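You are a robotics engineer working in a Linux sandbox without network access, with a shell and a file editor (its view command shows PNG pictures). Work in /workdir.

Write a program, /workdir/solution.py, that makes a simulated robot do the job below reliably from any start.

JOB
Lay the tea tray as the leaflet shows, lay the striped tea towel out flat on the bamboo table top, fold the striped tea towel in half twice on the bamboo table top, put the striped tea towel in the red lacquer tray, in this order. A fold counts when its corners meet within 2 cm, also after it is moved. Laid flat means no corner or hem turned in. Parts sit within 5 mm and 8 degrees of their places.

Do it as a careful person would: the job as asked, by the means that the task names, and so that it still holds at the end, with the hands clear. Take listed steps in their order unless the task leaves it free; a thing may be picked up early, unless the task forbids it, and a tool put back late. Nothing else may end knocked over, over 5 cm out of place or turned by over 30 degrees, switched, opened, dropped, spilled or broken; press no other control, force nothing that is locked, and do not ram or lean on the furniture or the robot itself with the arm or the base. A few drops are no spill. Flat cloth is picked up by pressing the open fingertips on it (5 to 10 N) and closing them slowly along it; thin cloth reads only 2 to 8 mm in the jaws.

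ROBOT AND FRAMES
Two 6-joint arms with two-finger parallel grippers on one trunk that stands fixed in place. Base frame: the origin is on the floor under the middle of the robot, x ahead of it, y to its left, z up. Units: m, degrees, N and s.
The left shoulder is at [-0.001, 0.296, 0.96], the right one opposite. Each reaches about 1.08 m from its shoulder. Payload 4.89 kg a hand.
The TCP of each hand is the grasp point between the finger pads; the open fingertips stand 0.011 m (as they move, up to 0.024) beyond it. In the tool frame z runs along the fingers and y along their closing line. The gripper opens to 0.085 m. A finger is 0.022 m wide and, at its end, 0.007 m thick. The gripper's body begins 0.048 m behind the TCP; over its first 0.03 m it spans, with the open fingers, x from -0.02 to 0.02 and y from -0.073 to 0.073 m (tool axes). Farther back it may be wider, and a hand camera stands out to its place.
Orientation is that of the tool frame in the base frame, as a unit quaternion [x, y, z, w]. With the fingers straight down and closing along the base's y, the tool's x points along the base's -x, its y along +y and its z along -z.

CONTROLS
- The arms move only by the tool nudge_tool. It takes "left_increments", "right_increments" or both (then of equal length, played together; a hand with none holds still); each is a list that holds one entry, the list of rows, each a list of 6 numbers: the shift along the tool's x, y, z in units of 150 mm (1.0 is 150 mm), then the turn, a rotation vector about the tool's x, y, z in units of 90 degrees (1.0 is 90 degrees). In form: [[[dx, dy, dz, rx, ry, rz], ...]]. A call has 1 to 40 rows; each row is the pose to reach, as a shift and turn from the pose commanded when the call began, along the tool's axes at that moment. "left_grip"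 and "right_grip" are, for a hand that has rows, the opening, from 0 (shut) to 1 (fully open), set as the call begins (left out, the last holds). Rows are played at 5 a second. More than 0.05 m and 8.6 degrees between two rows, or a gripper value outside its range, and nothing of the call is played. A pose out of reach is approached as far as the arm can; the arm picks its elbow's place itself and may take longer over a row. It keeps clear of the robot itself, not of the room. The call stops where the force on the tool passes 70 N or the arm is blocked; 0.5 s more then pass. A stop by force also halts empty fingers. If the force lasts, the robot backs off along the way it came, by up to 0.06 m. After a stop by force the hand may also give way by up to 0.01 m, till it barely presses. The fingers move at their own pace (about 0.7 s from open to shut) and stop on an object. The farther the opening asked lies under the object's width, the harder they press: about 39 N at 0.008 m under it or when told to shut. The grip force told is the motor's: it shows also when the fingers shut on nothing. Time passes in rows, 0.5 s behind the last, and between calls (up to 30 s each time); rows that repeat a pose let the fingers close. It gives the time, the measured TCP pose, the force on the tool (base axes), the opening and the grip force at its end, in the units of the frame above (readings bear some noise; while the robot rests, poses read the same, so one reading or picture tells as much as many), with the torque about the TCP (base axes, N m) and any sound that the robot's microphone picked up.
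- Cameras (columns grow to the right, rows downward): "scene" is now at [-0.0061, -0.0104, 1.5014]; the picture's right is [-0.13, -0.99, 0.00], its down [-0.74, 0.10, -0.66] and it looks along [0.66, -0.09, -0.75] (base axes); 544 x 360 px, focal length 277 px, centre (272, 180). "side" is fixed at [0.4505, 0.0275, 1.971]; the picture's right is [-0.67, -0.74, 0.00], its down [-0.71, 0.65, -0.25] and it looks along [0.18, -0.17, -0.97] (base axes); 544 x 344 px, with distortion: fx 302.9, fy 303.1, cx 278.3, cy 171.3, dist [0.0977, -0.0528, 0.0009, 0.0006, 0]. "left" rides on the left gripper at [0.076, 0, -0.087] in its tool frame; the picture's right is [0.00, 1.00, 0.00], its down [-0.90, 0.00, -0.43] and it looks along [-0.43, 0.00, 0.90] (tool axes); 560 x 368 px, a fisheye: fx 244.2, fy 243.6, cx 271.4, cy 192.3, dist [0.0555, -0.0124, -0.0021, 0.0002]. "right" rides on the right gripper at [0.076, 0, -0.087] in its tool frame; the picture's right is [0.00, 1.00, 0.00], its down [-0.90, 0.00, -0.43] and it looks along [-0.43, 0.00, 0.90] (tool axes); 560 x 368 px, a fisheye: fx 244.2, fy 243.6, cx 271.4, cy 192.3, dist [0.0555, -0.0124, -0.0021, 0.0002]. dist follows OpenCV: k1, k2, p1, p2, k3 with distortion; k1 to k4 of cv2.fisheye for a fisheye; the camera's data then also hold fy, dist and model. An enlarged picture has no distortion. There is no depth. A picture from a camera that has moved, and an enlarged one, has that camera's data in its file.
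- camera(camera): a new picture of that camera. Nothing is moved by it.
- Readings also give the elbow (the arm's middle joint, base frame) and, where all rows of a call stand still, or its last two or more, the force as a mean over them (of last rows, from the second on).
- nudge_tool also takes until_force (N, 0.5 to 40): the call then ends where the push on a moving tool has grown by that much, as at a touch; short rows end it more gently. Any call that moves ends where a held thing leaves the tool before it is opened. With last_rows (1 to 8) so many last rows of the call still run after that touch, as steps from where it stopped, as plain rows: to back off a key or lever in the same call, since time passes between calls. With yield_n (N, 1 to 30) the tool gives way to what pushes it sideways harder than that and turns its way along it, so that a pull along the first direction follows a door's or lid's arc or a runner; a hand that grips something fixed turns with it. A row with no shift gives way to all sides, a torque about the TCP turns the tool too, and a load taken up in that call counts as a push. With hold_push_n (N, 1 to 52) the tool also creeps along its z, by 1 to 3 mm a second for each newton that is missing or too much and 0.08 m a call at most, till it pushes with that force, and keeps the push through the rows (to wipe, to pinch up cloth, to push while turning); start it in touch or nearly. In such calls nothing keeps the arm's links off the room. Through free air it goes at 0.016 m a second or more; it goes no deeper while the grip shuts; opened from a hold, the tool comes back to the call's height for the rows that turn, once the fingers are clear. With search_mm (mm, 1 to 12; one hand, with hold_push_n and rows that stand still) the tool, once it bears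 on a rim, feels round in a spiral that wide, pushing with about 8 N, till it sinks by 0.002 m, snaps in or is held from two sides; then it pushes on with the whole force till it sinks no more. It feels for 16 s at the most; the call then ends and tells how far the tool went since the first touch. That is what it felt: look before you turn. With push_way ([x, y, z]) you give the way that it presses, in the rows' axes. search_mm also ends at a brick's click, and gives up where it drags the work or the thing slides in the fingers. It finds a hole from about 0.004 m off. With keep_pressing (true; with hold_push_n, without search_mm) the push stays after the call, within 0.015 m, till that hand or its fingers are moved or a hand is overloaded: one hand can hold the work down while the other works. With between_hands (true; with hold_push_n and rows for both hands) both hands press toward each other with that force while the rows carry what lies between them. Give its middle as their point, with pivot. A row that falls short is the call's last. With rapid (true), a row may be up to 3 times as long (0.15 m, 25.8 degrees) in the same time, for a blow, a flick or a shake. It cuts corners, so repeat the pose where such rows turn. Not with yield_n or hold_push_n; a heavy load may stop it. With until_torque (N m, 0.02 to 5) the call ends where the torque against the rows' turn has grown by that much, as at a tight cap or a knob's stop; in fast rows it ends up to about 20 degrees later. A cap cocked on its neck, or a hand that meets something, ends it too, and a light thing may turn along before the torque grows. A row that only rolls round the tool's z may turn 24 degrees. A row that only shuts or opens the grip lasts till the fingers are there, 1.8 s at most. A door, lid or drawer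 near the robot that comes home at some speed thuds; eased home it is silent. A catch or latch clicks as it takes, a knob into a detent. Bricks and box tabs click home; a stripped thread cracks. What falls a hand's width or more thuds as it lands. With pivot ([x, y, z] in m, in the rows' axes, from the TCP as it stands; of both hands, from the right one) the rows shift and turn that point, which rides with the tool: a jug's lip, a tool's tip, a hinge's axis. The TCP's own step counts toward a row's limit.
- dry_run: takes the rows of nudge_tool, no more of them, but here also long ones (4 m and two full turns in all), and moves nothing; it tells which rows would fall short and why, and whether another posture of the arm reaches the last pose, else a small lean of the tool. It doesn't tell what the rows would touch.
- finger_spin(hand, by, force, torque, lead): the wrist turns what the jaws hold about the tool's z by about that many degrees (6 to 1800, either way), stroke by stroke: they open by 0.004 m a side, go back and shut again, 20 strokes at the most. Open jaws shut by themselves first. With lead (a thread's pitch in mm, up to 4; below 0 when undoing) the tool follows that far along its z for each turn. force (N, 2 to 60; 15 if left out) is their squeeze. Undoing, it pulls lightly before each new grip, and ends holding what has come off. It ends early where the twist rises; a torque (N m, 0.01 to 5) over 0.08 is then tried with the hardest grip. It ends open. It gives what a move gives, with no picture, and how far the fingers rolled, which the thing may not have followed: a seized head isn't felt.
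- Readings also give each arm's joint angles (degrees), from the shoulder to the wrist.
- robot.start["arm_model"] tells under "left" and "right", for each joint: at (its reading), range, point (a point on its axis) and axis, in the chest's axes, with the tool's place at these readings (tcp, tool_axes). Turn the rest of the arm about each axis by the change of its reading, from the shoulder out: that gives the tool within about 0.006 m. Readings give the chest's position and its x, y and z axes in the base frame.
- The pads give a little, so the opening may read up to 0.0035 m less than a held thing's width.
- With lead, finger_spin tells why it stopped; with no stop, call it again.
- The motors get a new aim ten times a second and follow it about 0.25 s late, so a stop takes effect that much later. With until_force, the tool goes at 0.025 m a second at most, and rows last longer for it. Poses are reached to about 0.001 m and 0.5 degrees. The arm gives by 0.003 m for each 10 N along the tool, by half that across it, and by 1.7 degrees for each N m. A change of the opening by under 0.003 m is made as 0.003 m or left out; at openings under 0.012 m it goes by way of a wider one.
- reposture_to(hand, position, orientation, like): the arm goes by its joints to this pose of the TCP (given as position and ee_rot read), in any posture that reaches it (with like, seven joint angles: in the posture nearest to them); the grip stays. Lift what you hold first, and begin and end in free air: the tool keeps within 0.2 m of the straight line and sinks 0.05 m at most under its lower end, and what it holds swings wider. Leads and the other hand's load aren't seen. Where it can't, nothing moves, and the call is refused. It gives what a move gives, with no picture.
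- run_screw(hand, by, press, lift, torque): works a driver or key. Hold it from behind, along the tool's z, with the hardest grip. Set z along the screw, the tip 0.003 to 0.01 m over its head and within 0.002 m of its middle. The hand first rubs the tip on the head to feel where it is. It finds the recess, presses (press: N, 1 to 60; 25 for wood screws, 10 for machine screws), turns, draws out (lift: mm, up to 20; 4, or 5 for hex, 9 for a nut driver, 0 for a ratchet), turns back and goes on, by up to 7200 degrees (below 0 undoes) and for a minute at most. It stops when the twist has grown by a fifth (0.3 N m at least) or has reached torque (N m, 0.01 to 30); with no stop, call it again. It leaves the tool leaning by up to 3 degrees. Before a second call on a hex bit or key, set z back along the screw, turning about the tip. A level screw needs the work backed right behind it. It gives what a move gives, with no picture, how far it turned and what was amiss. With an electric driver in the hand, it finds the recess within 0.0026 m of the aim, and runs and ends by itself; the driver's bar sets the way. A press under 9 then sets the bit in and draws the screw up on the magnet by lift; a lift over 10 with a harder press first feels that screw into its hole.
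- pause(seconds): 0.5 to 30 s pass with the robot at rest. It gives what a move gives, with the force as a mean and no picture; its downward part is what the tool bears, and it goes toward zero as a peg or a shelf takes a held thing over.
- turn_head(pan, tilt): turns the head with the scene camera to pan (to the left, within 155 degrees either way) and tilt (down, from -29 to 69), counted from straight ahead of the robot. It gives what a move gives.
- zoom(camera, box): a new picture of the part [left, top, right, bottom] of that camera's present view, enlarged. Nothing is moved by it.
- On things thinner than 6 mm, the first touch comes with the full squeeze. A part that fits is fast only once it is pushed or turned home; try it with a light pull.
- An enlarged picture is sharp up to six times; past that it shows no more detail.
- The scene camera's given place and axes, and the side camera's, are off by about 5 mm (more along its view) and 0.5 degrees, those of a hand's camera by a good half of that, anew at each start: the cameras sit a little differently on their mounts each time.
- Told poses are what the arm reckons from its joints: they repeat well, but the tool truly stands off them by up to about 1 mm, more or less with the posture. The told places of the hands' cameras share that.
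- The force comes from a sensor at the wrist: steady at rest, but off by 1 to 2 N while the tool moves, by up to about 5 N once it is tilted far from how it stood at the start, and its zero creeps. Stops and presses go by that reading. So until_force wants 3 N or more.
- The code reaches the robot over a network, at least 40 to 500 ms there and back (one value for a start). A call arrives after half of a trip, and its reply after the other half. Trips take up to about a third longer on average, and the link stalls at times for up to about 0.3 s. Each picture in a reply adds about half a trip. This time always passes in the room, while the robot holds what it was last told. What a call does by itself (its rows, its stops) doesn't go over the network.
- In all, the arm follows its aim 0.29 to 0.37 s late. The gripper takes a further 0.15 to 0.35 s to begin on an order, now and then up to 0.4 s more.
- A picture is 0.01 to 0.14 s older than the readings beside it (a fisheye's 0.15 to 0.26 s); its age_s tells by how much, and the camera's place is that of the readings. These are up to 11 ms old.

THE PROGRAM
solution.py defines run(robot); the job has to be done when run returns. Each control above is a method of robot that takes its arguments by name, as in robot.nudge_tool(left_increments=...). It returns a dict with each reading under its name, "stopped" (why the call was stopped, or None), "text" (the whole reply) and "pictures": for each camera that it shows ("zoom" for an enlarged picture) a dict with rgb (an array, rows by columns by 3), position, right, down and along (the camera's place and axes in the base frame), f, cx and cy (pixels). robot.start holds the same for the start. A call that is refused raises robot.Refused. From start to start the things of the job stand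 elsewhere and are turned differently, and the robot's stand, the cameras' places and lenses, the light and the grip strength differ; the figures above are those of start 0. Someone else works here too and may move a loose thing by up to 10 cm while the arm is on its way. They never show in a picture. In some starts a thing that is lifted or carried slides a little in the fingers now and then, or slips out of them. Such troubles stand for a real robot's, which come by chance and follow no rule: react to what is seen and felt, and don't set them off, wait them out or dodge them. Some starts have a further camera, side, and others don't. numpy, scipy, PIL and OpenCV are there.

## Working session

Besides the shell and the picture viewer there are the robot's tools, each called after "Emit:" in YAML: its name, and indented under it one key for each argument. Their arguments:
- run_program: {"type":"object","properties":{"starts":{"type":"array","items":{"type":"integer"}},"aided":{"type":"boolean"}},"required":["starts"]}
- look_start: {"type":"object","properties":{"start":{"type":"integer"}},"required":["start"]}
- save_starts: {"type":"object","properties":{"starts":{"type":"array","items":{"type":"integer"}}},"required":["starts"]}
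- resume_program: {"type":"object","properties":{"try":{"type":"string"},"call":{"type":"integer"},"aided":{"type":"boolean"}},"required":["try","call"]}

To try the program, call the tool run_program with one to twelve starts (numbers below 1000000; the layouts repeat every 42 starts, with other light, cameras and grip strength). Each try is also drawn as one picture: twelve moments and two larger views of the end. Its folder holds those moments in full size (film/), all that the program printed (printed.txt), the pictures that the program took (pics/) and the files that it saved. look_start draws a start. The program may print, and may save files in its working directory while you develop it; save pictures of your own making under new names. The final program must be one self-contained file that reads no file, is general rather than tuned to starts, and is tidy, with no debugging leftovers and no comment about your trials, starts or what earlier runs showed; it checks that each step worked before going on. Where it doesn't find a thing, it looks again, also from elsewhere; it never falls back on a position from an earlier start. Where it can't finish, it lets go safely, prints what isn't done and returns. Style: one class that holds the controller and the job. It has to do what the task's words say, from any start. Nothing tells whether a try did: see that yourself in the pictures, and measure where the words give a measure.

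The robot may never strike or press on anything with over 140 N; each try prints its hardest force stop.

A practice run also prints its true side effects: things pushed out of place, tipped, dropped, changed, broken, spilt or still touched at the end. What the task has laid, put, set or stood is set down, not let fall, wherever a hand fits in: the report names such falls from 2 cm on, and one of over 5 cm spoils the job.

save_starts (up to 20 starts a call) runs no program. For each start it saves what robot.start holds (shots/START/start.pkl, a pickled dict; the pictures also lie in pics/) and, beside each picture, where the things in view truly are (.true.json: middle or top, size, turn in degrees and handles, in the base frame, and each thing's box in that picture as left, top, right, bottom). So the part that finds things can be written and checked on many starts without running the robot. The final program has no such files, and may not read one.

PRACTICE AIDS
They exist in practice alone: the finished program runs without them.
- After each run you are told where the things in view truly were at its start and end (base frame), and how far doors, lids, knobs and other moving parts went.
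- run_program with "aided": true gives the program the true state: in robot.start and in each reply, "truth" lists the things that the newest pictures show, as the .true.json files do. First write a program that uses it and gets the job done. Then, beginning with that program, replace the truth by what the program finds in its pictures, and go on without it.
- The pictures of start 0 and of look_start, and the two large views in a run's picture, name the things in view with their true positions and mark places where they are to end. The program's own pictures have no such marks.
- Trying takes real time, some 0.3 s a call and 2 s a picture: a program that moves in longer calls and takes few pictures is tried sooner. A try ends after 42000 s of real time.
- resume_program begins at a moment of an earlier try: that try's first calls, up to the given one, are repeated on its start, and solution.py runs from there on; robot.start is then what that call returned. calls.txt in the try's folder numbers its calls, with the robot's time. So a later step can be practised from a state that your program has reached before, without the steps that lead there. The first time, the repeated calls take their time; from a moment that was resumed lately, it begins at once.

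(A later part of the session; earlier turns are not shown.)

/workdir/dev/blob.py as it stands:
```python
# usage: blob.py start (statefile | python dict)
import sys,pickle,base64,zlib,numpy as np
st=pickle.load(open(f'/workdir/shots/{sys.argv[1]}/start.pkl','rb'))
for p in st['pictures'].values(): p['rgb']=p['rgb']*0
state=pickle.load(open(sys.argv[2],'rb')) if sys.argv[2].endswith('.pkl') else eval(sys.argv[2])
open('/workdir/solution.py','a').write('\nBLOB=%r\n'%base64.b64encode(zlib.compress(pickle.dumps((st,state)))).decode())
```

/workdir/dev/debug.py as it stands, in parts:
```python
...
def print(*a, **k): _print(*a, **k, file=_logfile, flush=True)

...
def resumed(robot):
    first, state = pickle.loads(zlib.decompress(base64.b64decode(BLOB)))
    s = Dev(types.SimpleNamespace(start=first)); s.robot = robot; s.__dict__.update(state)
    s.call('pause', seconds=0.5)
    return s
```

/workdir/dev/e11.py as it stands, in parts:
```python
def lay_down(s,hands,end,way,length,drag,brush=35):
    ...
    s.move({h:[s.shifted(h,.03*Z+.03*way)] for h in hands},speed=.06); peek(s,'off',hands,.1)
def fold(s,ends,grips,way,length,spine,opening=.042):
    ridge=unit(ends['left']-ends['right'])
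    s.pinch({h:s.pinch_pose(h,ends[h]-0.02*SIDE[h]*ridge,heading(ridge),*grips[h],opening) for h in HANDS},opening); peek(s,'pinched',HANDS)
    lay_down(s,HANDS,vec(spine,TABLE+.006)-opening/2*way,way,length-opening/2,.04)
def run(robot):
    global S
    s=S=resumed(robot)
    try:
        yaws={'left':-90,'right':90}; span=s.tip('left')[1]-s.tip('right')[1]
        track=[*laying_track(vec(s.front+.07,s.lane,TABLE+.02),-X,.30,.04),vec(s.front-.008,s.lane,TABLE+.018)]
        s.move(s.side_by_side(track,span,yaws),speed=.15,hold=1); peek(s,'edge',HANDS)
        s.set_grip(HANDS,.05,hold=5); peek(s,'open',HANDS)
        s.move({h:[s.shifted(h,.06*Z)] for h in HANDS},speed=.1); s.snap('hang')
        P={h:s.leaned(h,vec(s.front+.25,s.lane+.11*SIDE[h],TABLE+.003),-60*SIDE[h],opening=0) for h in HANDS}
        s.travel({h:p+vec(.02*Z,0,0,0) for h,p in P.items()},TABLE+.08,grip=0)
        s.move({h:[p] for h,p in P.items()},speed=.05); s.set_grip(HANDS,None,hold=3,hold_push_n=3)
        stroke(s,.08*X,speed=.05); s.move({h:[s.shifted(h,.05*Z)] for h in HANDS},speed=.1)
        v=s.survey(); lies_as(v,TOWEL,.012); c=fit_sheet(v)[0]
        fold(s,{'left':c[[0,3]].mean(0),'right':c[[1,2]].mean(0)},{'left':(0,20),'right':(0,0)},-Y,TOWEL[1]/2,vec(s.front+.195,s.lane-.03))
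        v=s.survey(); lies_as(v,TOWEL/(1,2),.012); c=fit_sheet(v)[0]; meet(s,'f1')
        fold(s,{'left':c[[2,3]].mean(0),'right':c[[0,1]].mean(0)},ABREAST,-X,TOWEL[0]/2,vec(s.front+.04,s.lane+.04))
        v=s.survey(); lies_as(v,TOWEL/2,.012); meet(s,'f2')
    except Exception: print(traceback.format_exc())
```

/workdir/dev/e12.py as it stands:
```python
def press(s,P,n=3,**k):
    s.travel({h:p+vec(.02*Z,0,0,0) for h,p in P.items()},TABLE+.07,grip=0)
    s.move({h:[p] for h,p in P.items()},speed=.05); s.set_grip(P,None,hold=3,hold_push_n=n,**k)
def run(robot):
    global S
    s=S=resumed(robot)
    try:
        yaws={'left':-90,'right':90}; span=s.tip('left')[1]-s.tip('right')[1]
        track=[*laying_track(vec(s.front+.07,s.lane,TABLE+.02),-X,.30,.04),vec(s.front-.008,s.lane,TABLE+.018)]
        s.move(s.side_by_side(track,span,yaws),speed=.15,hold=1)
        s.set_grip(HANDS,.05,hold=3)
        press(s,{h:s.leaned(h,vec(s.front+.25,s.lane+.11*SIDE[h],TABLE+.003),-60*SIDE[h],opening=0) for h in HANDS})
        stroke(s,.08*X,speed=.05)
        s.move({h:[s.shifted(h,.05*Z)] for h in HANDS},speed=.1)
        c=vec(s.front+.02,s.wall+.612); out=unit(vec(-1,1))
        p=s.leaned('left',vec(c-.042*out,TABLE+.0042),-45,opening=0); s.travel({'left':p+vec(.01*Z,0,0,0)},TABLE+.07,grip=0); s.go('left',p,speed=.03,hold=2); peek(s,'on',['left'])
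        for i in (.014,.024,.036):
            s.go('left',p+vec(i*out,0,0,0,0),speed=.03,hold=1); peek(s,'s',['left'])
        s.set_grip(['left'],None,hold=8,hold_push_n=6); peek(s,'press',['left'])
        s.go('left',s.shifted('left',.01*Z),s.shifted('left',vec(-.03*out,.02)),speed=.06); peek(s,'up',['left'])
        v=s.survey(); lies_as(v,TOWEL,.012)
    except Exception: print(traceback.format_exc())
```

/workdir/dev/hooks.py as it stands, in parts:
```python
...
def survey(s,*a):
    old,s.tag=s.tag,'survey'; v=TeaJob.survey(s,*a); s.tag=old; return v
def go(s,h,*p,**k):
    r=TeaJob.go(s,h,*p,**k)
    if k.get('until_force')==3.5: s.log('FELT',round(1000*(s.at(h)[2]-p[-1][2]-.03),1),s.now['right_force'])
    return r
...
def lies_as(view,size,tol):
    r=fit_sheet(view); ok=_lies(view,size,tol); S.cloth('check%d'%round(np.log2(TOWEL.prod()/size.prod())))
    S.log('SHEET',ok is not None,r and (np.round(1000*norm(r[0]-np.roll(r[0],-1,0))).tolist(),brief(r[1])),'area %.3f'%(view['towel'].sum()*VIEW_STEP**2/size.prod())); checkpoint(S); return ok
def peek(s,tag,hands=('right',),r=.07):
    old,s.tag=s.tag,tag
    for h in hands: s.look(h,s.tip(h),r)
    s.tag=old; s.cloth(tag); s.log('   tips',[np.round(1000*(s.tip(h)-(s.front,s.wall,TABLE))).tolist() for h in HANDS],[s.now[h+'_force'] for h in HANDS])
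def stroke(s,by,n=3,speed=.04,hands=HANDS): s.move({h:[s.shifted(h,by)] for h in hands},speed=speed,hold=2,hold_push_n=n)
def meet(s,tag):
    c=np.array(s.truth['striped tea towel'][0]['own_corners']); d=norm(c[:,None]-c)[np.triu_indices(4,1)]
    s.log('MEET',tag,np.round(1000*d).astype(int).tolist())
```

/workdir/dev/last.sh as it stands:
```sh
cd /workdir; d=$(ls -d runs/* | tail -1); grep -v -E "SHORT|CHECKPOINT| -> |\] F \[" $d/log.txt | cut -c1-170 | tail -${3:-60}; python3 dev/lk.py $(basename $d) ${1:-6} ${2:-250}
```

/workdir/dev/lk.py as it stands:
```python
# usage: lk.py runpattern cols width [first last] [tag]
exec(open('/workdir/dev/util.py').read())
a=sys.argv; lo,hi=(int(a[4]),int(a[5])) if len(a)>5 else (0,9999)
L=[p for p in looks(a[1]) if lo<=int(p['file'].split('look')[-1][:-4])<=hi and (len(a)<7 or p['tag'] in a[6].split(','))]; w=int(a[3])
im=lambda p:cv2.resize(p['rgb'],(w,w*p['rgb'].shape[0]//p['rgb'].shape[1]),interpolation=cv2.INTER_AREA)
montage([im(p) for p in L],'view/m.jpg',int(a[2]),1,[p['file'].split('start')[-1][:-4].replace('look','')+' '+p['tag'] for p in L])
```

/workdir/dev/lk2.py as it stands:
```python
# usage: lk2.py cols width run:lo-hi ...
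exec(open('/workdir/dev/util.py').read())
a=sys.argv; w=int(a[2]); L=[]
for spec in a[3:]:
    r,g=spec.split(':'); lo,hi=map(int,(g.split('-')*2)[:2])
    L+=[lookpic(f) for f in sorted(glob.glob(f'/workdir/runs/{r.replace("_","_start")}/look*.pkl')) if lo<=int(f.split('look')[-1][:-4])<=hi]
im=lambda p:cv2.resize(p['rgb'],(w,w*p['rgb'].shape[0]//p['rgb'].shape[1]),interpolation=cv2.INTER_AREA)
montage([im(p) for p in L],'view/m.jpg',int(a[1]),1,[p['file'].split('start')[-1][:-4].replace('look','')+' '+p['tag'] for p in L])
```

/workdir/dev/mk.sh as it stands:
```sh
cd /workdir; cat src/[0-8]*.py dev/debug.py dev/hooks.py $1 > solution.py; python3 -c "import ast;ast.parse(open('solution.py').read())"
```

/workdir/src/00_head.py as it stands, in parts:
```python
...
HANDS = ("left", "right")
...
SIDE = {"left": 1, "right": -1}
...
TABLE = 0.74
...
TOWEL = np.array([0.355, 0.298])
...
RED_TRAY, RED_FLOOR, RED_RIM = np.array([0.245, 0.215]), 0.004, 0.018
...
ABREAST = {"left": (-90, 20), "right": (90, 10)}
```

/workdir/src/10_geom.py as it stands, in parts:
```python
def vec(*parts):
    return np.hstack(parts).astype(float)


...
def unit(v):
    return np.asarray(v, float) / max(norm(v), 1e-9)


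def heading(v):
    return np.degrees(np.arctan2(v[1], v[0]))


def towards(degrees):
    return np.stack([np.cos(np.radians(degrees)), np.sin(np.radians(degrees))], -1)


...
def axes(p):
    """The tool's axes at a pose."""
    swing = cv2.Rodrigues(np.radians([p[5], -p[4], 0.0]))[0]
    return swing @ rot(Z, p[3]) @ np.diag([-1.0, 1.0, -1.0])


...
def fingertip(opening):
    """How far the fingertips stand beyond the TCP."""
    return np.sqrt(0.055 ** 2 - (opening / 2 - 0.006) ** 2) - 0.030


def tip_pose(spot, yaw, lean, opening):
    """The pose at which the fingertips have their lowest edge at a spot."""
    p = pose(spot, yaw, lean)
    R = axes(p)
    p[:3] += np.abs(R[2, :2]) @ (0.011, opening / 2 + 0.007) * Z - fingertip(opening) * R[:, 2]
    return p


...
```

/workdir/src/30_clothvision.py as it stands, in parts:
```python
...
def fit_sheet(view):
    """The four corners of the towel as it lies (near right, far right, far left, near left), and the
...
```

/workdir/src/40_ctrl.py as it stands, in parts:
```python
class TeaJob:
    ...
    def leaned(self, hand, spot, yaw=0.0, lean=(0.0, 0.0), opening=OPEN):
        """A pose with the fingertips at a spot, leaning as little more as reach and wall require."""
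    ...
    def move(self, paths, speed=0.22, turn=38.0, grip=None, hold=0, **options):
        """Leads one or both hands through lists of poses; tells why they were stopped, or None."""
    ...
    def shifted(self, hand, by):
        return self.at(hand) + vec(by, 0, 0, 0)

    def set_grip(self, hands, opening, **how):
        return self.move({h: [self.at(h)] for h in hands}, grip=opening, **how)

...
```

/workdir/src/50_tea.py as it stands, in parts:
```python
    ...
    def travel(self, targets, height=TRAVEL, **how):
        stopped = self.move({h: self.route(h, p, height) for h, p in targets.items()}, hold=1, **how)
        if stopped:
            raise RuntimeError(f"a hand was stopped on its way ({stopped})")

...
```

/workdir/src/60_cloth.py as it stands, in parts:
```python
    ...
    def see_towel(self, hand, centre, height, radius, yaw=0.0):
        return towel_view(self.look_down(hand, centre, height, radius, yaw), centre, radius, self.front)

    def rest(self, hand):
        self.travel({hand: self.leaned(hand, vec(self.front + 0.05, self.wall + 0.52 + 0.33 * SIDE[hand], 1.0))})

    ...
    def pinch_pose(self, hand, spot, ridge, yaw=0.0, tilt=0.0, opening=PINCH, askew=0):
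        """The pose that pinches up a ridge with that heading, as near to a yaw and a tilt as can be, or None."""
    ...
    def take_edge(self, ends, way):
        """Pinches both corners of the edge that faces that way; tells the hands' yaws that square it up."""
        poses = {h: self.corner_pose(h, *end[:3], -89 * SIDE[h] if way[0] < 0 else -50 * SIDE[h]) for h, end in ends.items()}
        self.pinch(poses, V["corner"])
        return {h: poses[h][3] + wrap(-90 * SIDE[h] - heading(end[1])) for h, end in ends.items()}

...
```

Emit:
resume_program:
  try: "013_start3"
  call: 149
  aided: true

```text
start 3: the program ran to its end; ended at 396 s after 26 calls; force stops 0; side effects: none; picture: runs/018_start3/film.png
truly, at the start (base frame, m): clay teapot middle [0.504, -0.56, 0.767], turned -89.0 degrees; teapot lid middle [0.438, -0.346, 0.754], turned 131.0 degrees; small tea cup middle [0.512, -0.445, 0.756], turned 67.0 degrees; small tea cup middle [0.432, -0.44, 0.756], turned -9.0 degrees; small tea cup middle [0.501, -0.226, 0.756], turned 33.0 degrees; striped tea towel middle [0.705, -0.121, 0.763], its own corners [[0.72, -0.003, 0.741], [0.67, -0.123, 0.741], [0.677, -0.247, 0.741], [0.837, -0.104, 0.741]], 26% lying open; towel tray top [0.545, 0.129, 0.744], turned -88.0 degrees; red lacquer tray middle [0.545, 0.129, 0.749], turned -88.0 degrees
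truly, at the end (base frame, m): clay teapot middle [0.685, -0.545, 0.785], turned -90.0 degrees; teapot lid middle [0.684, -0.545, 0.82], turned 131.0 degrees; small tea cup middle [0.71, -0.437, 0.774], turned 66.0 degrees; small tea cup middle [0.65, -0.467, 0.774], turned -11.0 degrees; small tea cup middle [0.652, -0.406, 0.774], turned 32.0 degrees; striped tea towel middle [0.563, -0.156, 0.741], its own corners [[0.741, -0.006, 0.743], [0.398, -0.021, 0.748], [0.389, -0.305, 0.744], [0.744, -0.298, 0.741]], 100% lying open; bamboo table top top [0.734, -0.17, 0.74], turned -90.0 degrees; towel tray top [0.545, 0.129, 0.744], turned -88.0 degrees; red lacquer tray middle [0.545, 0.129, 0.749], turned -88.0 degrees
```

```bash
cd /workdir && sh dev/last.sh 7 220; cp view/m.jpg view/m1.jpg; sh dev/mk.sh dev/e13.py; python3 dev/blob.py 3 runs/013_start3/state139.pkl
```

```text
[151|375s|174] TOWEL on [[377, 618, 3], [36, 597, 8], [27, 315, 4], [383, 326, 1]] 0.99 0.748 [0.0, 0.0]
[151|375s|174]    tips [[49.0, 584.0, 1.0], [329.0, 352.0, 49.0]] [[-1.6, -0.1, 4.5], [-0.1, -0.6, -0.1]]
[154|379s|198] TOWEL s [[373, 621, 3], [29, 604, 8], [23, 319, 4], [378, 329, 1]] 1.0 0.748 [0.0, 0.0]
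[154|379s|198]    tips [[39.0, 594.0, 1.0], [329.0, 352.0, 49.0]] [[0.7, -1.3, 0.3], [-0.3, -0.6, 0.3]]
[156|381s|212] TOWEL s [[367, 626, 3], [22, 609, 7], [16, 325, 4], [372, 334, 1]] 1.0 0.747 [0.0, 0.0]
[156|381s|212]    tips [[32.0, 600.0, 1.0], [329.0, 352.0, 49.0]] [[0.5, -1.7, 1.3], [-0.3, -0.8, 0.2]]
[158|383s|228] TOWEL s [[358, 633, 3], [13, 619, 7], [6, 334, 4], [361, 341, 1]] 1.0 0.747 [0.0, 0.0]
[158|383s|228]    tips [[23.0, 610.0, 1.0], [329.0, 352.0, 49.0]] [[0.6, -1.6, 0.2], [-0.3, -0.9, 0.1]]
[160|386s|256] TOWEL press [[358, 633, 3], [13, 618, 7], [6, 334, 4], [361, 341, 1]] 1.0 0.747 [0.0, 0.0]
[160|386s|256]    tips [[23.0, 609.0, 1.0], [329.0, 352.0, 49.0]] [[-0.8, -0.1, 7.1], [0.0, -0.5, 0.2]]
[162|388s|273] TOWEL up [[358, 633, 3], [15, 618, 8], [6, 334, 4], [361, 341, 1]] 1.0 0.748 [0.0, 0.0]
[162|388s|273]    tips [[44.0, 588.0, 18.0], [329.0, 352.0, 49.0]] [[-0.4, -0.5, -0.1], [-0.3, -0.6, 0.0]]
[165|395s|293] TOWEL check0 [[358, 633, 3], [15, 618, 8], [6, 334, 4], [361, 341, 1]] 1.0 0.748 [0.0, 0.0853]
[165|395s|293] SHEET False ([355.0, 292.0, 355.0, 300.0], 0.0101) area 1.004
```

Emit:
resume_program:
  try: "013_start3"
  call: 149
  aided: true

```text
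start 3: the program ran to its end; ended at 393 s after 24 calls; force stops 0; side effects: none; picture: runs/019_start3/film.png
truly, at the start (base frame, m): clay teapot middle [0.504, -0.56, 0.767], turned -89.0 degrees; teapot lid middle [0.438, -0.346, 0.754], turned 131.0 degrees; small tea cup middle [0.512, -0.445, 0.756], turned 67.0 degrees; small tea cup middle [0.432, -0.44, 0.756], turned -9.0 degrees; small tea cup middle [0.501, -0.226, 0.756], turned 33.0 degrees; striped tea towel middle [0.705, -0.121, 0.763], its own corners [[0.72, -0.003, 0.741], [0.67, -0.123, 0.741], [0.677, -0.247, 0.741], [0.837, -0.104, 0.741]], 26% lying open; towel tray top [0.545, 0.129, 0.744], turned -88.0 degrees; red lacquer tray middle [0.545, 0.129, 0.749], turned -88.0 degrees
truly, at the end (base frame, m): clay teapot middle [0.685, -0.545, 0.785], turned -90.0 degrees; teapot lid middle [0.684, -0.545, 0.82], turned 131.0 degrees; small tea cup middle [0.71, -0.437, 0.774], turned 66.0 degrees; small tea cup middle [0.65, -0.467, 0.774], turned -11.0 degrees; small tea cup middle [0.652, -0.406, 0.774], turned 32.0 degrees; striped tea towel middle [0.594, -0.174, 0.741], its own corners [[0.432, -0.011, 0.741], [0.74, -0.056, 0.751], [0.707, -0.329, 0.75], [0.408, -0.305, 0.743]], 91% lying open; bamboo table top top [0.734, -0.17, 0.74], turned -90.0 degrees; towel tray top [0.545, 0.129, 0.744], turned -88.0 degrees; red lacquer tray middle [0.545, 0.129, 0.749], turned -88.0 degrees
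```

```bash
cd /workdir; sh dev/last.sh 7 220; python3 dev/lk2.py 8 200 018_3:0-999 019_3:0-999
```

```text
[146|367s|166] TOWEL laid [[32, 621, 1], [341, 597, 12], [326, 318, 10], [26, 327, 3]] 0.92 0.752 [0.0416, 0.0416]
[148|370s|174] TOWEL over [[32, 621, 1], [341, 597, 12], [326, 318, 10], [26, 327, 3]] 0.92 0.752 [0.0, 0.0416]
[148|370s|174]    tips [[355.0, 583.0, 20.0], [50.0, 191.0, 249.0]] [[0.3, -1.0, -0.5], [-0.5, -0.1, 0.8]]
[152|376s|205] TOWEL on [[32, 621, 1], [341, 598, 2], [326, 318, 10], [26, 327, 3]] 0.92 0.75 [0.0, 0.0416]
[152|376s|205]    tips [[337.0, 601.0, 2.0], [50.0, 191.0, 249.0]] [[-0.4, 0.4, 4.3], [-0.2, -0.8, 0.2]]
[154|378s|236] TOWEL s [[35, 622, 1], [346, 592, 2], [326, 318, 10], [26, 328, 3]] 0.92 0.75 [0.0, 0.0416]
[154|378s|236]    tips [[342.0, 596.0, 2.0], [50.0, 190.0, 249.0]] [[-0.6, -0.2, 3.8], [-0.1, -0.9, 0.5]]
[156|380s|266] TOWEL s [[42, 626, 1], [352, 586, 2], [325, 314, 10], [26, 331, 3]] 0.92 0.75 [0.0, 0.0416]
[156|380s|266]    tips [[348.0, 590.0, 2.0], [50.0, 190.0, 249.0]] [[-1.0, 0.0, 3.2], [-0.4, -0.8, 0.3]]
[158|383s|295] TOWEL s [[49, 629, 1], [357, 580, 2], [324, 310, 10], [25, 334, 3]] 0.91 0.75 [0.0, 0.0416]
[158|383s|295]    tips [[354.0, 584.0, 2.0], [50.0, 191.0, 249.0]] [[-0.4, 0.5, 3.4], [-0.2, -0.7, 0.6]]
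[160|385s|314] TOWEL up [[49, 628, 1], [357, 583, 11], [324, 310, 10], [25, 334, 3]] 0.91 0.751 [0.0, 0.0416]
[160|385s|314]    tips [[368.0, 570.0, 31.0], [50.0, 190.0, 249.0]] [[-0.2, -1.0, -0.8], [-0.1, -0.9, 0.4]]
[163|392s|333] TOWEL check0 [[49, 628, 1], [357, 583, 11], [324, 310, 10], [25, 334, 3]] 0.91 0.751 [0.0, 0.0853]
[163|392s|333] SHEET False ([326.0, 288.0, 323.0, 299.0], 0.0035) area 0.910
```

View /workdir/view/m.jpg

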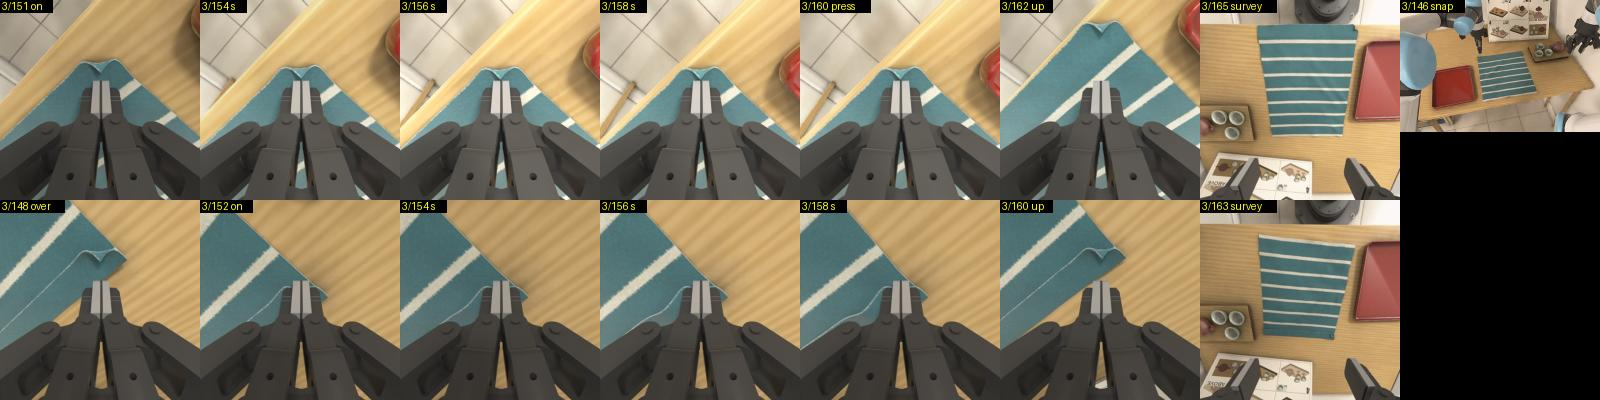

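```bash
cd /workdir
python3 - <<'E'
s=open('dev/e12.py').read()
i=s.index("        press(s,{'left':s.leaned('left',vec(c-.04"); j=s.index("        for i in (.014")
s=s[:i]+'''        p=s.leaned('left',vec(c-.042*out,TABLE+.0042),-45,opening=0); s.travel({'left':p+vec(.01*Z,0,0,0)},TABLE+.07,grip=0); s.go('left',p,speed=.03,hold=2); peek(s,'on',['left'])
'''+s[j:]
open('dev/e12.py','w').write(s)
E
sh dev/mk.sh dev/e12.py; python3 dev/blob.py 3 runs/013_start3/state139.pkl
```

```text
(no output)
```

Emit:
resume_program:
  try: "013_start3"
  call: 149
  aided: true

```text
start 3: the program ran to its end; ended at 393 s after 24 calls; force stops 0; side effects: none; picture: runs/020_start3/film.png
truly, at the start (base frame, m): clay teapot middle [0.504, -0.56, 0.767], turned -89.0 degrees; teapot lid middle [0.438, -0.346, 0.754], turned 131.0 degrees; small tea cup middle [0.512, -0.445, 0.756], turned 67.0 degrees; small tea cup middle [0.432, -0.44, 0.756], turned -9.0 degrees; small tea cup middle [0.501, -0.226, 0.756], turned 33.0 degrees; striped tea towel middle [0.705, -0.121, 0.763], its own corners [[0.72, -0.003, 0.741], [0.67, -0.123, 0.741], [0.677, -0.247, 0.741], [0.837, -0.104, 0.741]], 26% lying open; towel tray top [0.545, 0.129, 0.744], turned -88.0 degrees; red lacquer tray middle [0.545, 0.129, 0.749], turned -88.0 degrees
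truly, at the end (base frame, m): clay teapot middle [0.685, -0.545, 0.785], turned -90.0 degrees; teapot lid middle [0.684, -0.545, 0.82], turned 131.0 degrees; small tea cup middle [0.71, -0.437, 0.774], turned 66.0 degrees; small tea cup middle [0.65, -0.467, 0.774], turned -11.0 degrees; small tea cup middle [0.652, -0.406, 0.774], turned 32.0 degrees; striped tea towel middle [0.584, -0.173, 0.741], its own corners [[0.76, -0.022, 0.743], [0.41, -0.034, 0.75], [0.41, -0.325, 0.744], [0.766, -0.313, 0.741]], 99% lying open; bamboo table top top [0.734, -0.17, 0.74], turned -90.0 degrees; towel tray top [0.545, 0.129, 0.744], turned -88.0 degrees; red lacquer tray middle [0.545, 0.129, 0.749], turned -88.0 degrees
```

```bash
cd /workdir && sh dev/last.sh 7 220
```

```text
[150|373s|149] TOWEL on [[377, 617, 3], [35, 597, 8], [27, 314, 4], [383, 326, 1]] 0.99 0.748 [0.0, 0.0]
[150|373s|149]    tips [[50.0, 582.0, 5.0], [330.0, 353.0, 50.0]] [[-0.3, -0.8, -0.1], [-0.4, -0.6, -0.3]]
[152|376s|161] TOWEL s [[377, 617, 3], [31, 601, 10], [27, 314, 4], [383, 326, 1]] 0.99 0.75 [0.0, 0.0]
[152|376s|161]    tips [[40.0, 592.0, 4.0], [330.0, 353.0, 50.0]] [[0.5, -0.9, -0.3], [-0.3, -0.7, -0.4]]
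[154|378s|175] TOWEL s [[377, 617, 3], [22, 609, 4], [27, 314, 4], [383, 326, 1]] 0.99 0.747 [0.0, 0.0]
[154|378s|175]    tips [[33.0, 599.0, 4.0], [330.0, 353.0, 50.0]] [[0.0, -0.9, -0.2], [-0.3, -0.8, -0.3]]
[156|380s|186] TOWEL s [[377, 617, 3], [22, 609, 3], [27, 314, 4], [383, 326, 1]] 0.99 0.747 [0.0, 0.0]
[156|380s|186]    tips [[25.0, 607.0, 4.0], [330.0, 353.0, 50.0]] [[0.5, -1.2, -0.8], [-0.4, -0.6, -0.3]]
[158|383s|202] TOWEL press [[377, 617, 3], [22, 609, 0], [27, 314, 4], [383, 326, 1]] 0.99 0.747 [0.0, 0.0]
[158|383s|202]    tips [[25.0, 607.0, 1.0], [330.0, 353.0, 50.0]] [[0.6, 0.3, 6.3], [-0.4, -0.4, -0.3]]
[160|385s|212] TOWEL up [[377, 617, 3], [27, 605, 10], [27, 314, 4], [383, 326, 1]] 0.99 0.75 [0.0, 0.0]
[160|385s|212]    tips [[46.0, 586.0, 18.0], [330.0, 352.0, 50.0]] [[0.0, -0.8, -0.7], [-0.2, -0.9, -0.4]]
[163|392s|224] TOWEL check0 [[377, 617, 3], [27, 605, 10], [27, 314, 4], [383, 326, 1]] 0.99 0.75 [0.0, 0.0853]
[163|392s|224] SHEET True ([355.0, 292.0, 356.0, 298.0], 0.0032) area 0.999
```

View /workdir/view/m.jpg

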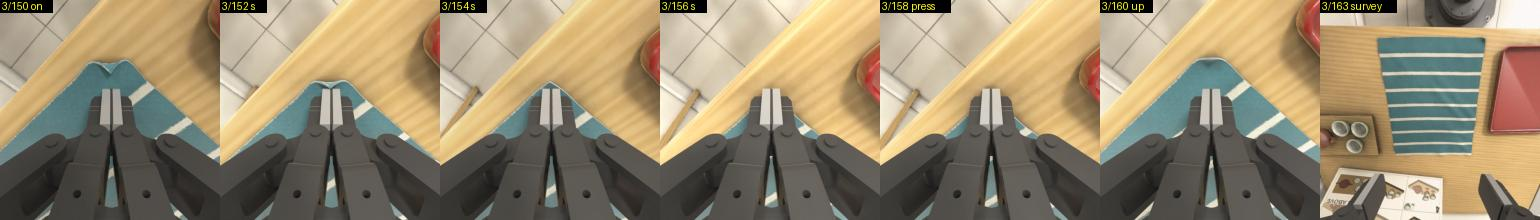

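```bash
cd /workdir
python3 - <<'E'
s=open('dev/e11.py').read()
s=s[:s.index('def run(')]+'''
FOLD,NIP=.05,.02
def run(robot):
    global S
    s=S=resumed(robot)
    try:
        v=s.survey(); c=fit_sheet(v)[0]
        fold(s,{'left':c[[2,3]].mean(0),'right':c[[0,1]].mean(0)},ABREAST,-X,TOWEL[0]/2,vec(s.front+.07,s.lane+.03),FOLD)
        v=s.survey(); lies_as(v,TOWEL/2,.012); meet(s,'f2'); c=fit_sheet(v)[0]
        middle,turn=s.red_tray; ridge=unit(c[3]-c[0]); inward=towards(heading(ridge)-90); way=-vec(towards(turn),0); o=NIP+.008
        P={}
        for h in HANDS:
            p=s.pinch_pose(h,c[[0,3]].mean(0)+(NIP-o/2)*inward+SIDE[h]*(TOWEL[1]/4-.016)*ridge,heading(ridge),*ABREAST[h],o)
            tip=p[:3]+fingertip(o)*axes(p)[:,2]
            P[h]=tip_pose(vec(tip[:2],TABLE+.002),p[3],p[4:]+8*inward,o)
        s.travel({h:p+vec(.03*Z,0,0,0) for h,p in P.items()},TABLE+.1,grip=o)
        s.move({h:[p+vec(.003*Z,0,0,0)] for h,p in P.items()},speed=.05); s.set_grip(P,None,hold=3,hold_push_n=5); peek(s,'press',HANDS)
        s.set_grip(P,0,hold=5,hold_push_n=5); peek(s,'nip',HANDS)
        length=TOWEL[0]/2-.012
        lay_down(s,HANDS,vec(middle,TABLE+RED_FLOOR+.006)+(length-TOWEL[0]/4)*way,way,length,.03)
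        s.rest('right'); lies_as(s.see_towel('left',middle,.35,.17),TOWEL/2,.012); meet(s,'tray')
    except Exception: print(traceback.format_exc())
'''
open('dev/e14.py','w').write(s)
E
sh dev/mk.sh dev/e14.py; python3 dev/blob.py 3 runs/016_start3/state175.pkl; sed -n 183,187p runs/016_start3/calls.txt; for i in 1 3 9 13 21; do grep -E "VARIANT" runs/013_start$i/log.txt; grep " pinch " runs/013_start$i/log.txt | tail -3 | sed 's/.*}//'; done
```

```text
183 413.5 s nudge_tool
184 416.5 s nudge_tool
185 416.7 s zoom
186 423.4 s nudge_tool
187 425.1 s nudge_tool
[0|0s|0] VARIANT {'corner': 0.054, 'fold': 0.042, 'hands': ['left'], 'carry': 0.08, 'attempts': 5}
  [0.0024, 0.0024]
  [0.0029, 0.0043]
  [0.0101]
[0|0s|0] VARIANT {'corner': 0.042, 'fold': 0.042, 'hands': ('left', 'right'), 'carry': 0.06, 'attempts': 5}
  [0.0052, 0.002]
  [0.0044, 0.0036]
  [0.0056, 0.0068]
[0|0s|0] VARIANT {'corner': 0.054, 'fold': 0.042, 'hands': ['left'], 'carry': 0.08, 'attempts': 5}
  [0.0032, 0.0043]
  [0.0024, 0.0024]
  [0.0089]
[0|0s|0] VARIANT {'corner': 0.042, 'fold': 0.06, 'hands': ('left', 'right'), 'carry': 0.08, 'attempts': 5}
  [0.0079, 0.004]
  [0.0055, 0.0092]
  [0.0097, 0.0123]
[0|0s|0] VARIANT {'corner': 0.042, 'fold': 0.042, 'hands': ('left', 'right'), 'carry': 0.08, 'attempts': 5}
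  [0.0037, 0.0031]
  [0.0031, 0.0047]
  [0.0071, 0.0105]
```

Emit:
resume_program:
  try: "016_start3"
  call: 185
  aided: true

```text
start 3: the program ran to its end; ended at 505 s after 44 calls; force stops 0; side effects: none; picture: runs/021_start3/film.png
truly, at the start (base frame, m): clay teapot middle [0.504, -0.56, 0.767], turned -89.0 degrees; teapot lid middle [0.438, -0.346, 0.754], turned 131.0 degrees; small tea cup middle [0.512, -0.445, 0.756], turned 67.0 degrees; small tea cup middle [0.432, -0.44, 0.756], turned -9.0 degrees; small tea cup middle [0.501, -0.226, 0.756], turned 33.0 degrees; striped tea towel middle [0.705, -0.121, 0.763], its own corners [[0.72, -0.003, 0.741], [0.67, -0.123, 0.741], [0.677, -0.247, 0.741], [0.837, -0.104, 0.741]], 26% lying open; towel tray top [0.545, 0.129, 0.744], turned -88.0 degrees; red lacquer tray middle [0.545, 0.129, 0.749], turned -88.0 degrees
truly, at the end (base frame, m): clay teapot middle [0.685, -0.545, 0.785], turned -90.0 degrees; teapot lid middle [0.684, -0.545, 0.82], turned 131.0 degrees; small tea cup middle [0.71, -0.437, 0.774], turned 66.0 degrees; small tea cup middle [0.65, -0.467, 0.774], turned -11.0 degrees; small tea cup middle [0.652, -0.406, 0.774], turned 32.0 degrees; striped tea towel middle [0.537, 0.116, 0.75], its own corners [[0.628, 0.2, 0.745], [0.603, 0.148, 0.745], [0.629, 0.151, 0.745], [0.64, 0.177, 0.747]], 29% lying open; bamboo table top top [0.734, -0.17, 0.74], turned -90.0 degrees; towel tray top [0.545, 0.129, 0.744], turned -88.0 degrees; red lacquer tray middle [0.545, 0.129, 0.749], turned -88.0 degrees; tea tray middle [0.684, -0.485, 0.751], turned -90.0 degrees
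```

```bash
cd /workdir; sh dev/last.sh 7 220
```

```text
[183|438s|176] pinch {'left': [0.572, -0.0714, 0.7661, -90.4091, -0.1428, -19.9995], 'right': [0.5713, -0.1743, 0.7652, 89.5909, 0.0714, 9.9997]}  [0.004, 0.0036]
[185|438s|193] TOWEL pinched [[353, 577, 5], [52, 568, 11], [33, 576, 1], [353, 575, 4]] 0.45 0.763 [0.004, 0.0036]
[185|438s|193]    tips [[189.0, 556.0, 5.0], [189.0, 471.0, 2.0]] [[-2.3, -2.4, 9.3], [-0.9, 2.1, 6.9]]
[187|443s|282] TOWEL carry [[313, 560, 22], [269, 530, 45], [277, 524, 18], [296, 556, 13]] 0.07 0.939 [0.004, 0.0036]
[189|447s|347] TOWEL carry [[253, 572, 3], [215, 530, 1], [250, 527, 1], [258, 563, 3]] 0.27 0.768 [0.004, 0.0036]
[191|447s|360] TOWEL laid [[253, 572, 3], [215, 530, 1], [250, 527, 1], [258, 563, 3]] 0.27 0.768 [0.004, 0.0036]
[191|447s|360]    tips [[93.0, 534.0, 15.0], [96.0, 448.0, 12.0]] [[-0.5, -2.2, 0.0], [1.0, 1.6, 0.1]]
[195|453s|413] TOWEL off [[254, 571, 3], [215, 530, 1], [250, 527, 1], [259, 563, 3]] 0.27 0.778 [0.022, 0.0224]
[195|453s|413]    tips [[63.0, 534.0, 52.0], [65.0, 448.0, 49.0]] [[-0.7, -1.1, -1.2], [0.6, 0.3, -0.9]]
[198|463s|433] TOWEL check2 [[254, 571, 3], [215, 530, 1], [250, 527, 1], [259, 563, 3]] 0.27 0.778 [0.022, 0.0853]
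[198|463s|433] SHEET False ([175.0, 180.0, 184.0, 149.0], 0.0322) area 1.088
[198|463s|433] MEET f2 [57, 44, 9, 35, 55, 37]
[203|473s|483] TOWEL press [[254, 571, 3], [215, 530, 1], [250, 527, 1], [259, 563, 3]] 0.28 0.767 [0.0281, 0.0281]
[203|473s|483]    tips [[81.0, 540.0, 6.0], [89.0, 443.0, 4.0]] [[-1.1, -0.5, 1.3], [0.4, 0.6, 0.3]]
[206|477s|549] TOWEL nip [[242, 575, 4], [208, 531, 1], [243, 530, 1], [249, 567, 3]] 0.27 0.77 [0.0032, 0.0036]
[206|477s|549]    tips [[81.0, 541.0, 12.0], [90.0, 444.0, 5.0]] [[1.1, -1.2, 7.1], [0.8, 2.6, 8.2]]
[208|484s|652] TOWEL carry [[310, 834, 40], [263, 793, 52], [281, 791, 35], [289, 815, 25]] 0.06 0.958 [0.0027, 0.0036]
[210|488s|708] TOWEL carry [[245, 839, 5], [220, 787, 5], [246, 790, 5], [257, 816, 7]] 0.28 0.777 [0.0024, 0.0036]
[212|488s|724] TOWEL laid [[245, 839, 5], [220, 787, 5], [246, 790, 5], [257, 816, 7]] 0.28 0.777 [0.0024, 0.0036]
[212|488s|724]    tips [[83.0, 814.0, 18.0], [86.0, 720.0, 17.0]] [[-1.0, -2.0, -0.5], [0.8, 0.7, -0.2]]
[216|494s|777] TOWEL off [[245, 839, 5], [220, 787, 5], [246, 790, 5], [257, 816, 7]] 0.29 0.774 [0.0224, 0.0216]
[216|494s|777]    tips [[53.0, 813.0, 55.0], [56.0, 719.0, 54.0]] [[-0.8, -0.9, -1.4], [0.9, 0.2, -0.1]]
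[219|505s|797] TOWEL check2 [[245, 839, 5], [220, 787, 5], [246, 790, 5], [257, 816, 7]] 0.29 0.774 [0.0848, 0.0216]
[219|505s|797] SHEET False ([190.0, 194.0, 190.0, 150.0], 0.0333) area 1.196
[219|505s|797] MEET tray [58, 49, 26, 26, 47, 28]
```

View /workdir/view/m.jpg

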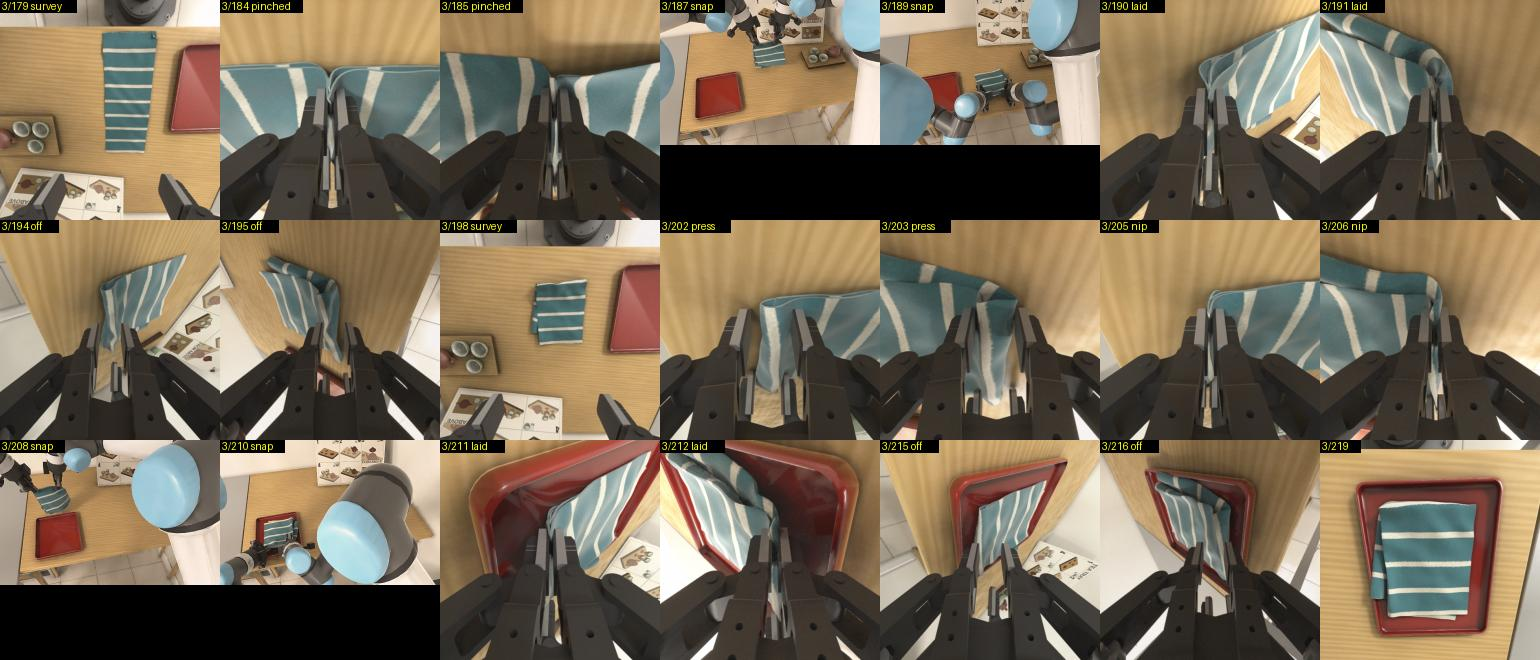

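```bash
cd /workdir
python3 - <<'E'
s=open('dev/e14.py').read()
i=s.index('def fold('); j=s.index('FOLD,NIP')
s=s[:i]+'''def fold(s,ends,grips,way,length,spine,opening):
    ridge=unit(ends['left']-ends['right'])
    P={h:s.pinch_pose(h,ends[h]-INS[h]*SIDE[h]*ridge,heading(ridge),*grips[h],opening) for h in HANDS}
    s.travel({h:p+vec(.03*Z,0,0,0) for h,p in P.items()},TABLE+.1,grip=opening)
    s.move({h:[p+vec(.002*Z,0,0,0)] for h,p in P.items()},speed=.05); s.set_grip(P,None,hold=3,hold_push_n=7)
    for o in STEPS: s.set_grip(P,o,hold=3,hold_push_n=7); peek(s,'c%d'%(1000*o),HANDS,.05)
    lay_down(s,HANDS,vec(spine,TABLE+.006)-opening/2*way,way,length-opening/2,.04)
INS={'left':.02,'right':.025}; STEPS=(.054,.048,.04,.028,0)
'''+s[j:].replace('.05,.02','.06,.02',1)
s=s.replace("        length=TOWEL[0]/2-.012\n","""        s.move({h:[s.shifted(h,.025*Z-.012*way)] for h in HANDS},speed=.05); peek(s,'lift',['left'])
        for h in HANDS:
            p=s.shifted(h,-.02*Z); s.set_grip([h],.024,hold=2); s.go(h,p,speed=.04); peek(s,'deep',[h]); s.set_grip([h],0,hold=3)
        length=TOWEL[0]/2-.025
""")
open('dev/e14.py','w').write(s)
E
sh dev/mk.sh dev/e14.py; python3 dev/blob.py 3 runs/016_start3/state175.pkl
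```

```text
(no output)
```

Emit:
resume_program:
  try: "016_start3"
  call: 185
  aided: true

```text
start 3: the program ran to its end; ended at 511 s after 54 calls; force stops 0; side effects: tea towel is still touched; picture: runs/022_start3/film.png
truly, at the start (base frame, m): clay teapot middle [0.504, -0.56, 0.767], turned -89.0 degrees; teapot lid middle [0.438, -0.346, 0.754], turned 131.0 degrees; small tea cup middle [0.512, -0.445, 0.756], turned 67.0 degrees; small tea cup middle [0.432, -0.44, 0.756], turned -9.0 degrees; small tea cup middle [0.501, -0.226, 0.756], turned 33.0 degrees; striped tea towel middle [0.705, -0.121, 0.763], its own corners [[0.72, -0.003, 0.741], [0.67, -0.123, 0.741], [0.677, -0.247, 0.741], [0.837, -0.104, 0.741]], 26% lying open; towel tray top [0.545, 0.129, 0.744], turned -88.0 degrees; red lacquer tray middle [0.545, 0.129, 0.749], turned -88.0 degrees
truly, at the end (base frame, m): clay teapot middle [0.685, -0.545, 0.785], turned -90.0 degrees; teapot lid middle [0.684, -0.545, 0.82], turned 131.0 degrees; small tea cup middle [0.71, -0.437, 0.774], turned 66.0 degrees; small tea cup middle [0.65, -0.467, 0.774], turned -11.0 degrees; small tea cup middle [0.652, -0.406, 0.774], turned 32.0 degrees; striped tea towel middle [0.636, 0.124, 0.808], its own corners [[0.706, 0.185, 0.772], [0.685, 0.169, 0.778], [0.561, 0.02, 0.766], [0.611, 0.014, 0.776]], 19% lying open; bamboo table top top [0.734, -0.17, 0.74], turned -90.0 degrees; towel tray top [0.545, 0.129, 0.744], turned -88.0 degrees; red lacquer tray middle [0.545, 0.129, 0.749], turned -88.0 degrees
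```

```bash
cd /workdir; sh dev/last.sh 10 170 | grep -v tips
```

```text
[185|435s|76] TOWEL c54 [[366, 585, 5], [32, 575, 11], [18, 585, 1], [365, 583, 3]] 0.5 0.751 [0.054, 0.0512]
[188|438s|104] TOWEL c48 [[364, 585, 5], [35, 575, 11], [20, 584, 1], [363, 582, 3]] 0.49 0.754 [0.0464, 0.048]
[191|441s|134] TOWEL c40 [[358, 586, 5], [40, 575, 11], [22, 584, 1], [357, 584, 3]] 0.48 0.761 [0.0369, 0.038]
[192|444s|162] STOP stopped in row 4 (right hand): the held thing left the tool; the commanded pose is now the measured one
[194|444s|169] TOWEL c28 [[351, 587, 5], [45, 571, 11], [26, 578, 1], [350, 585, 3]] 0.46 0.768 [0.0268, 0.0281]
[197|449s|230] TOWEL c0 [[343, 578, 5], [59, 571, 10], [31, 572, 1], [343, 576, 3]] 0.43 0.77 [0.0032, 0.0032]
[199|454s|298] TOWEL carry [[312, 557, 25], [275, 539, 36], [285, 520, 1], [295, 553, 21]] 0.06 0.942 [0.0032, 0.0032]
[201|458s|361] TOWEL carry [[251, 557, 5], [228, 538, 1], [272, 519, 1], [252, 553, 3]] 0.26 0.774 [0.0032, 0.0032]
[203|458s|372] TOWEL laid [[251, 557, 5], [228, 538, 1], [272, 519, 1], [252, 553, 3]] 0.26 0.774 [0.0032, 0.0032]
[207|464s|419] TOWEL off [[251, 557, 5], [229, 538, 1], [273, 519, 1], [253, 553, 3]] 0.28 0.759 [0.0224, 0.022]
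[210|474s|435] TOWEL check2 [[251, 557, 5], [229, 538, 1], [273, 519, 1], [253, 553, 3]] 0.28 0.759 [0.0224, 0.0848]
[210|474s|435] SHEET False ([178.0, 163.0, 204.0, 143.0], 0.0253) area 1.092
[210|474s|435] MEET f2 [29, 44, 5, 48, 28, 39]
[215|484s|473] TOWEL press [[252, 557, 5], [229, 538, 1], [273, 519, 1], [253, 553, 3]] 0.28 0.758 [0.0284, 0.0284]
[218|488s|525] TOWEL nip [[236, 564, 6], [224, 537, 1], [268, 518, 1], [245, 552, 5]] 0.27 0.762 [0.002, 0.0027]
[220|491s|554] TOWEL lift [[236, 563, 6], [224, 536, 1], [267, 516, 1], [245, 551, 4]] 0.25 0.78 [0.002, 0.0024]
[223|495s|600] TOWEL deep [[236, 563, 6], [224, 536, 1], [267, 516, 1], [245, 551, 4]] 0.26 0.778 [0.024, 0.0024]
[227|502s|672] TOWEL deep [[240, 561, 6], [227, 535, 1], [270, 514, 1], [249, 549, 4]] 0.27 0.766 [0.002, 0.0244]
Traceback (most recent call last):
  File "solution.py", line 1554, in run
    lay_down(s,HANDS,vec(middle,TABLE+RED_FLOOR+.006)+(length-TOWEL[0]/4)*way,way,length,.03)
    ~~~~~~~~^^^^^^^^^^^^^^^^^^^^^^^^^^^^^^^^^^^^^^^^^^^^^^^^^^^^^^^^^^^^^^^^^^^^^^^^^^^^^^^^^
  File "solution.py", line 1521, in lay_down
    s.carry({h:p[:3] for h,p in paths.items()},speed=.12,hold=4)
    ~~~~~~~^^^^^^^^^^^^^^^^^^^^^^^^^^^^^^^^^^^^^^^^^^^^^^^^^^^^^
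  File "solution.py", line 1487, in carry
    TeaJob.carry(s,*a,**k); s.log('F',[s.now[h+'_force'] for h in HANDS]); s.snap('carry')
    ~~~~~~~~~~~~^^^^^^^^^^
  File "solution.py", line 1196, in carry
    self.check_hold(paths)
    ~~~~~~~~~~~~~~~^^^^^^^
  File "solution.py", line 1192, in check_hold
    raise RuntimeError("the towel is not in the fingers")
RuntimeError: the towel is not in the fingers
```

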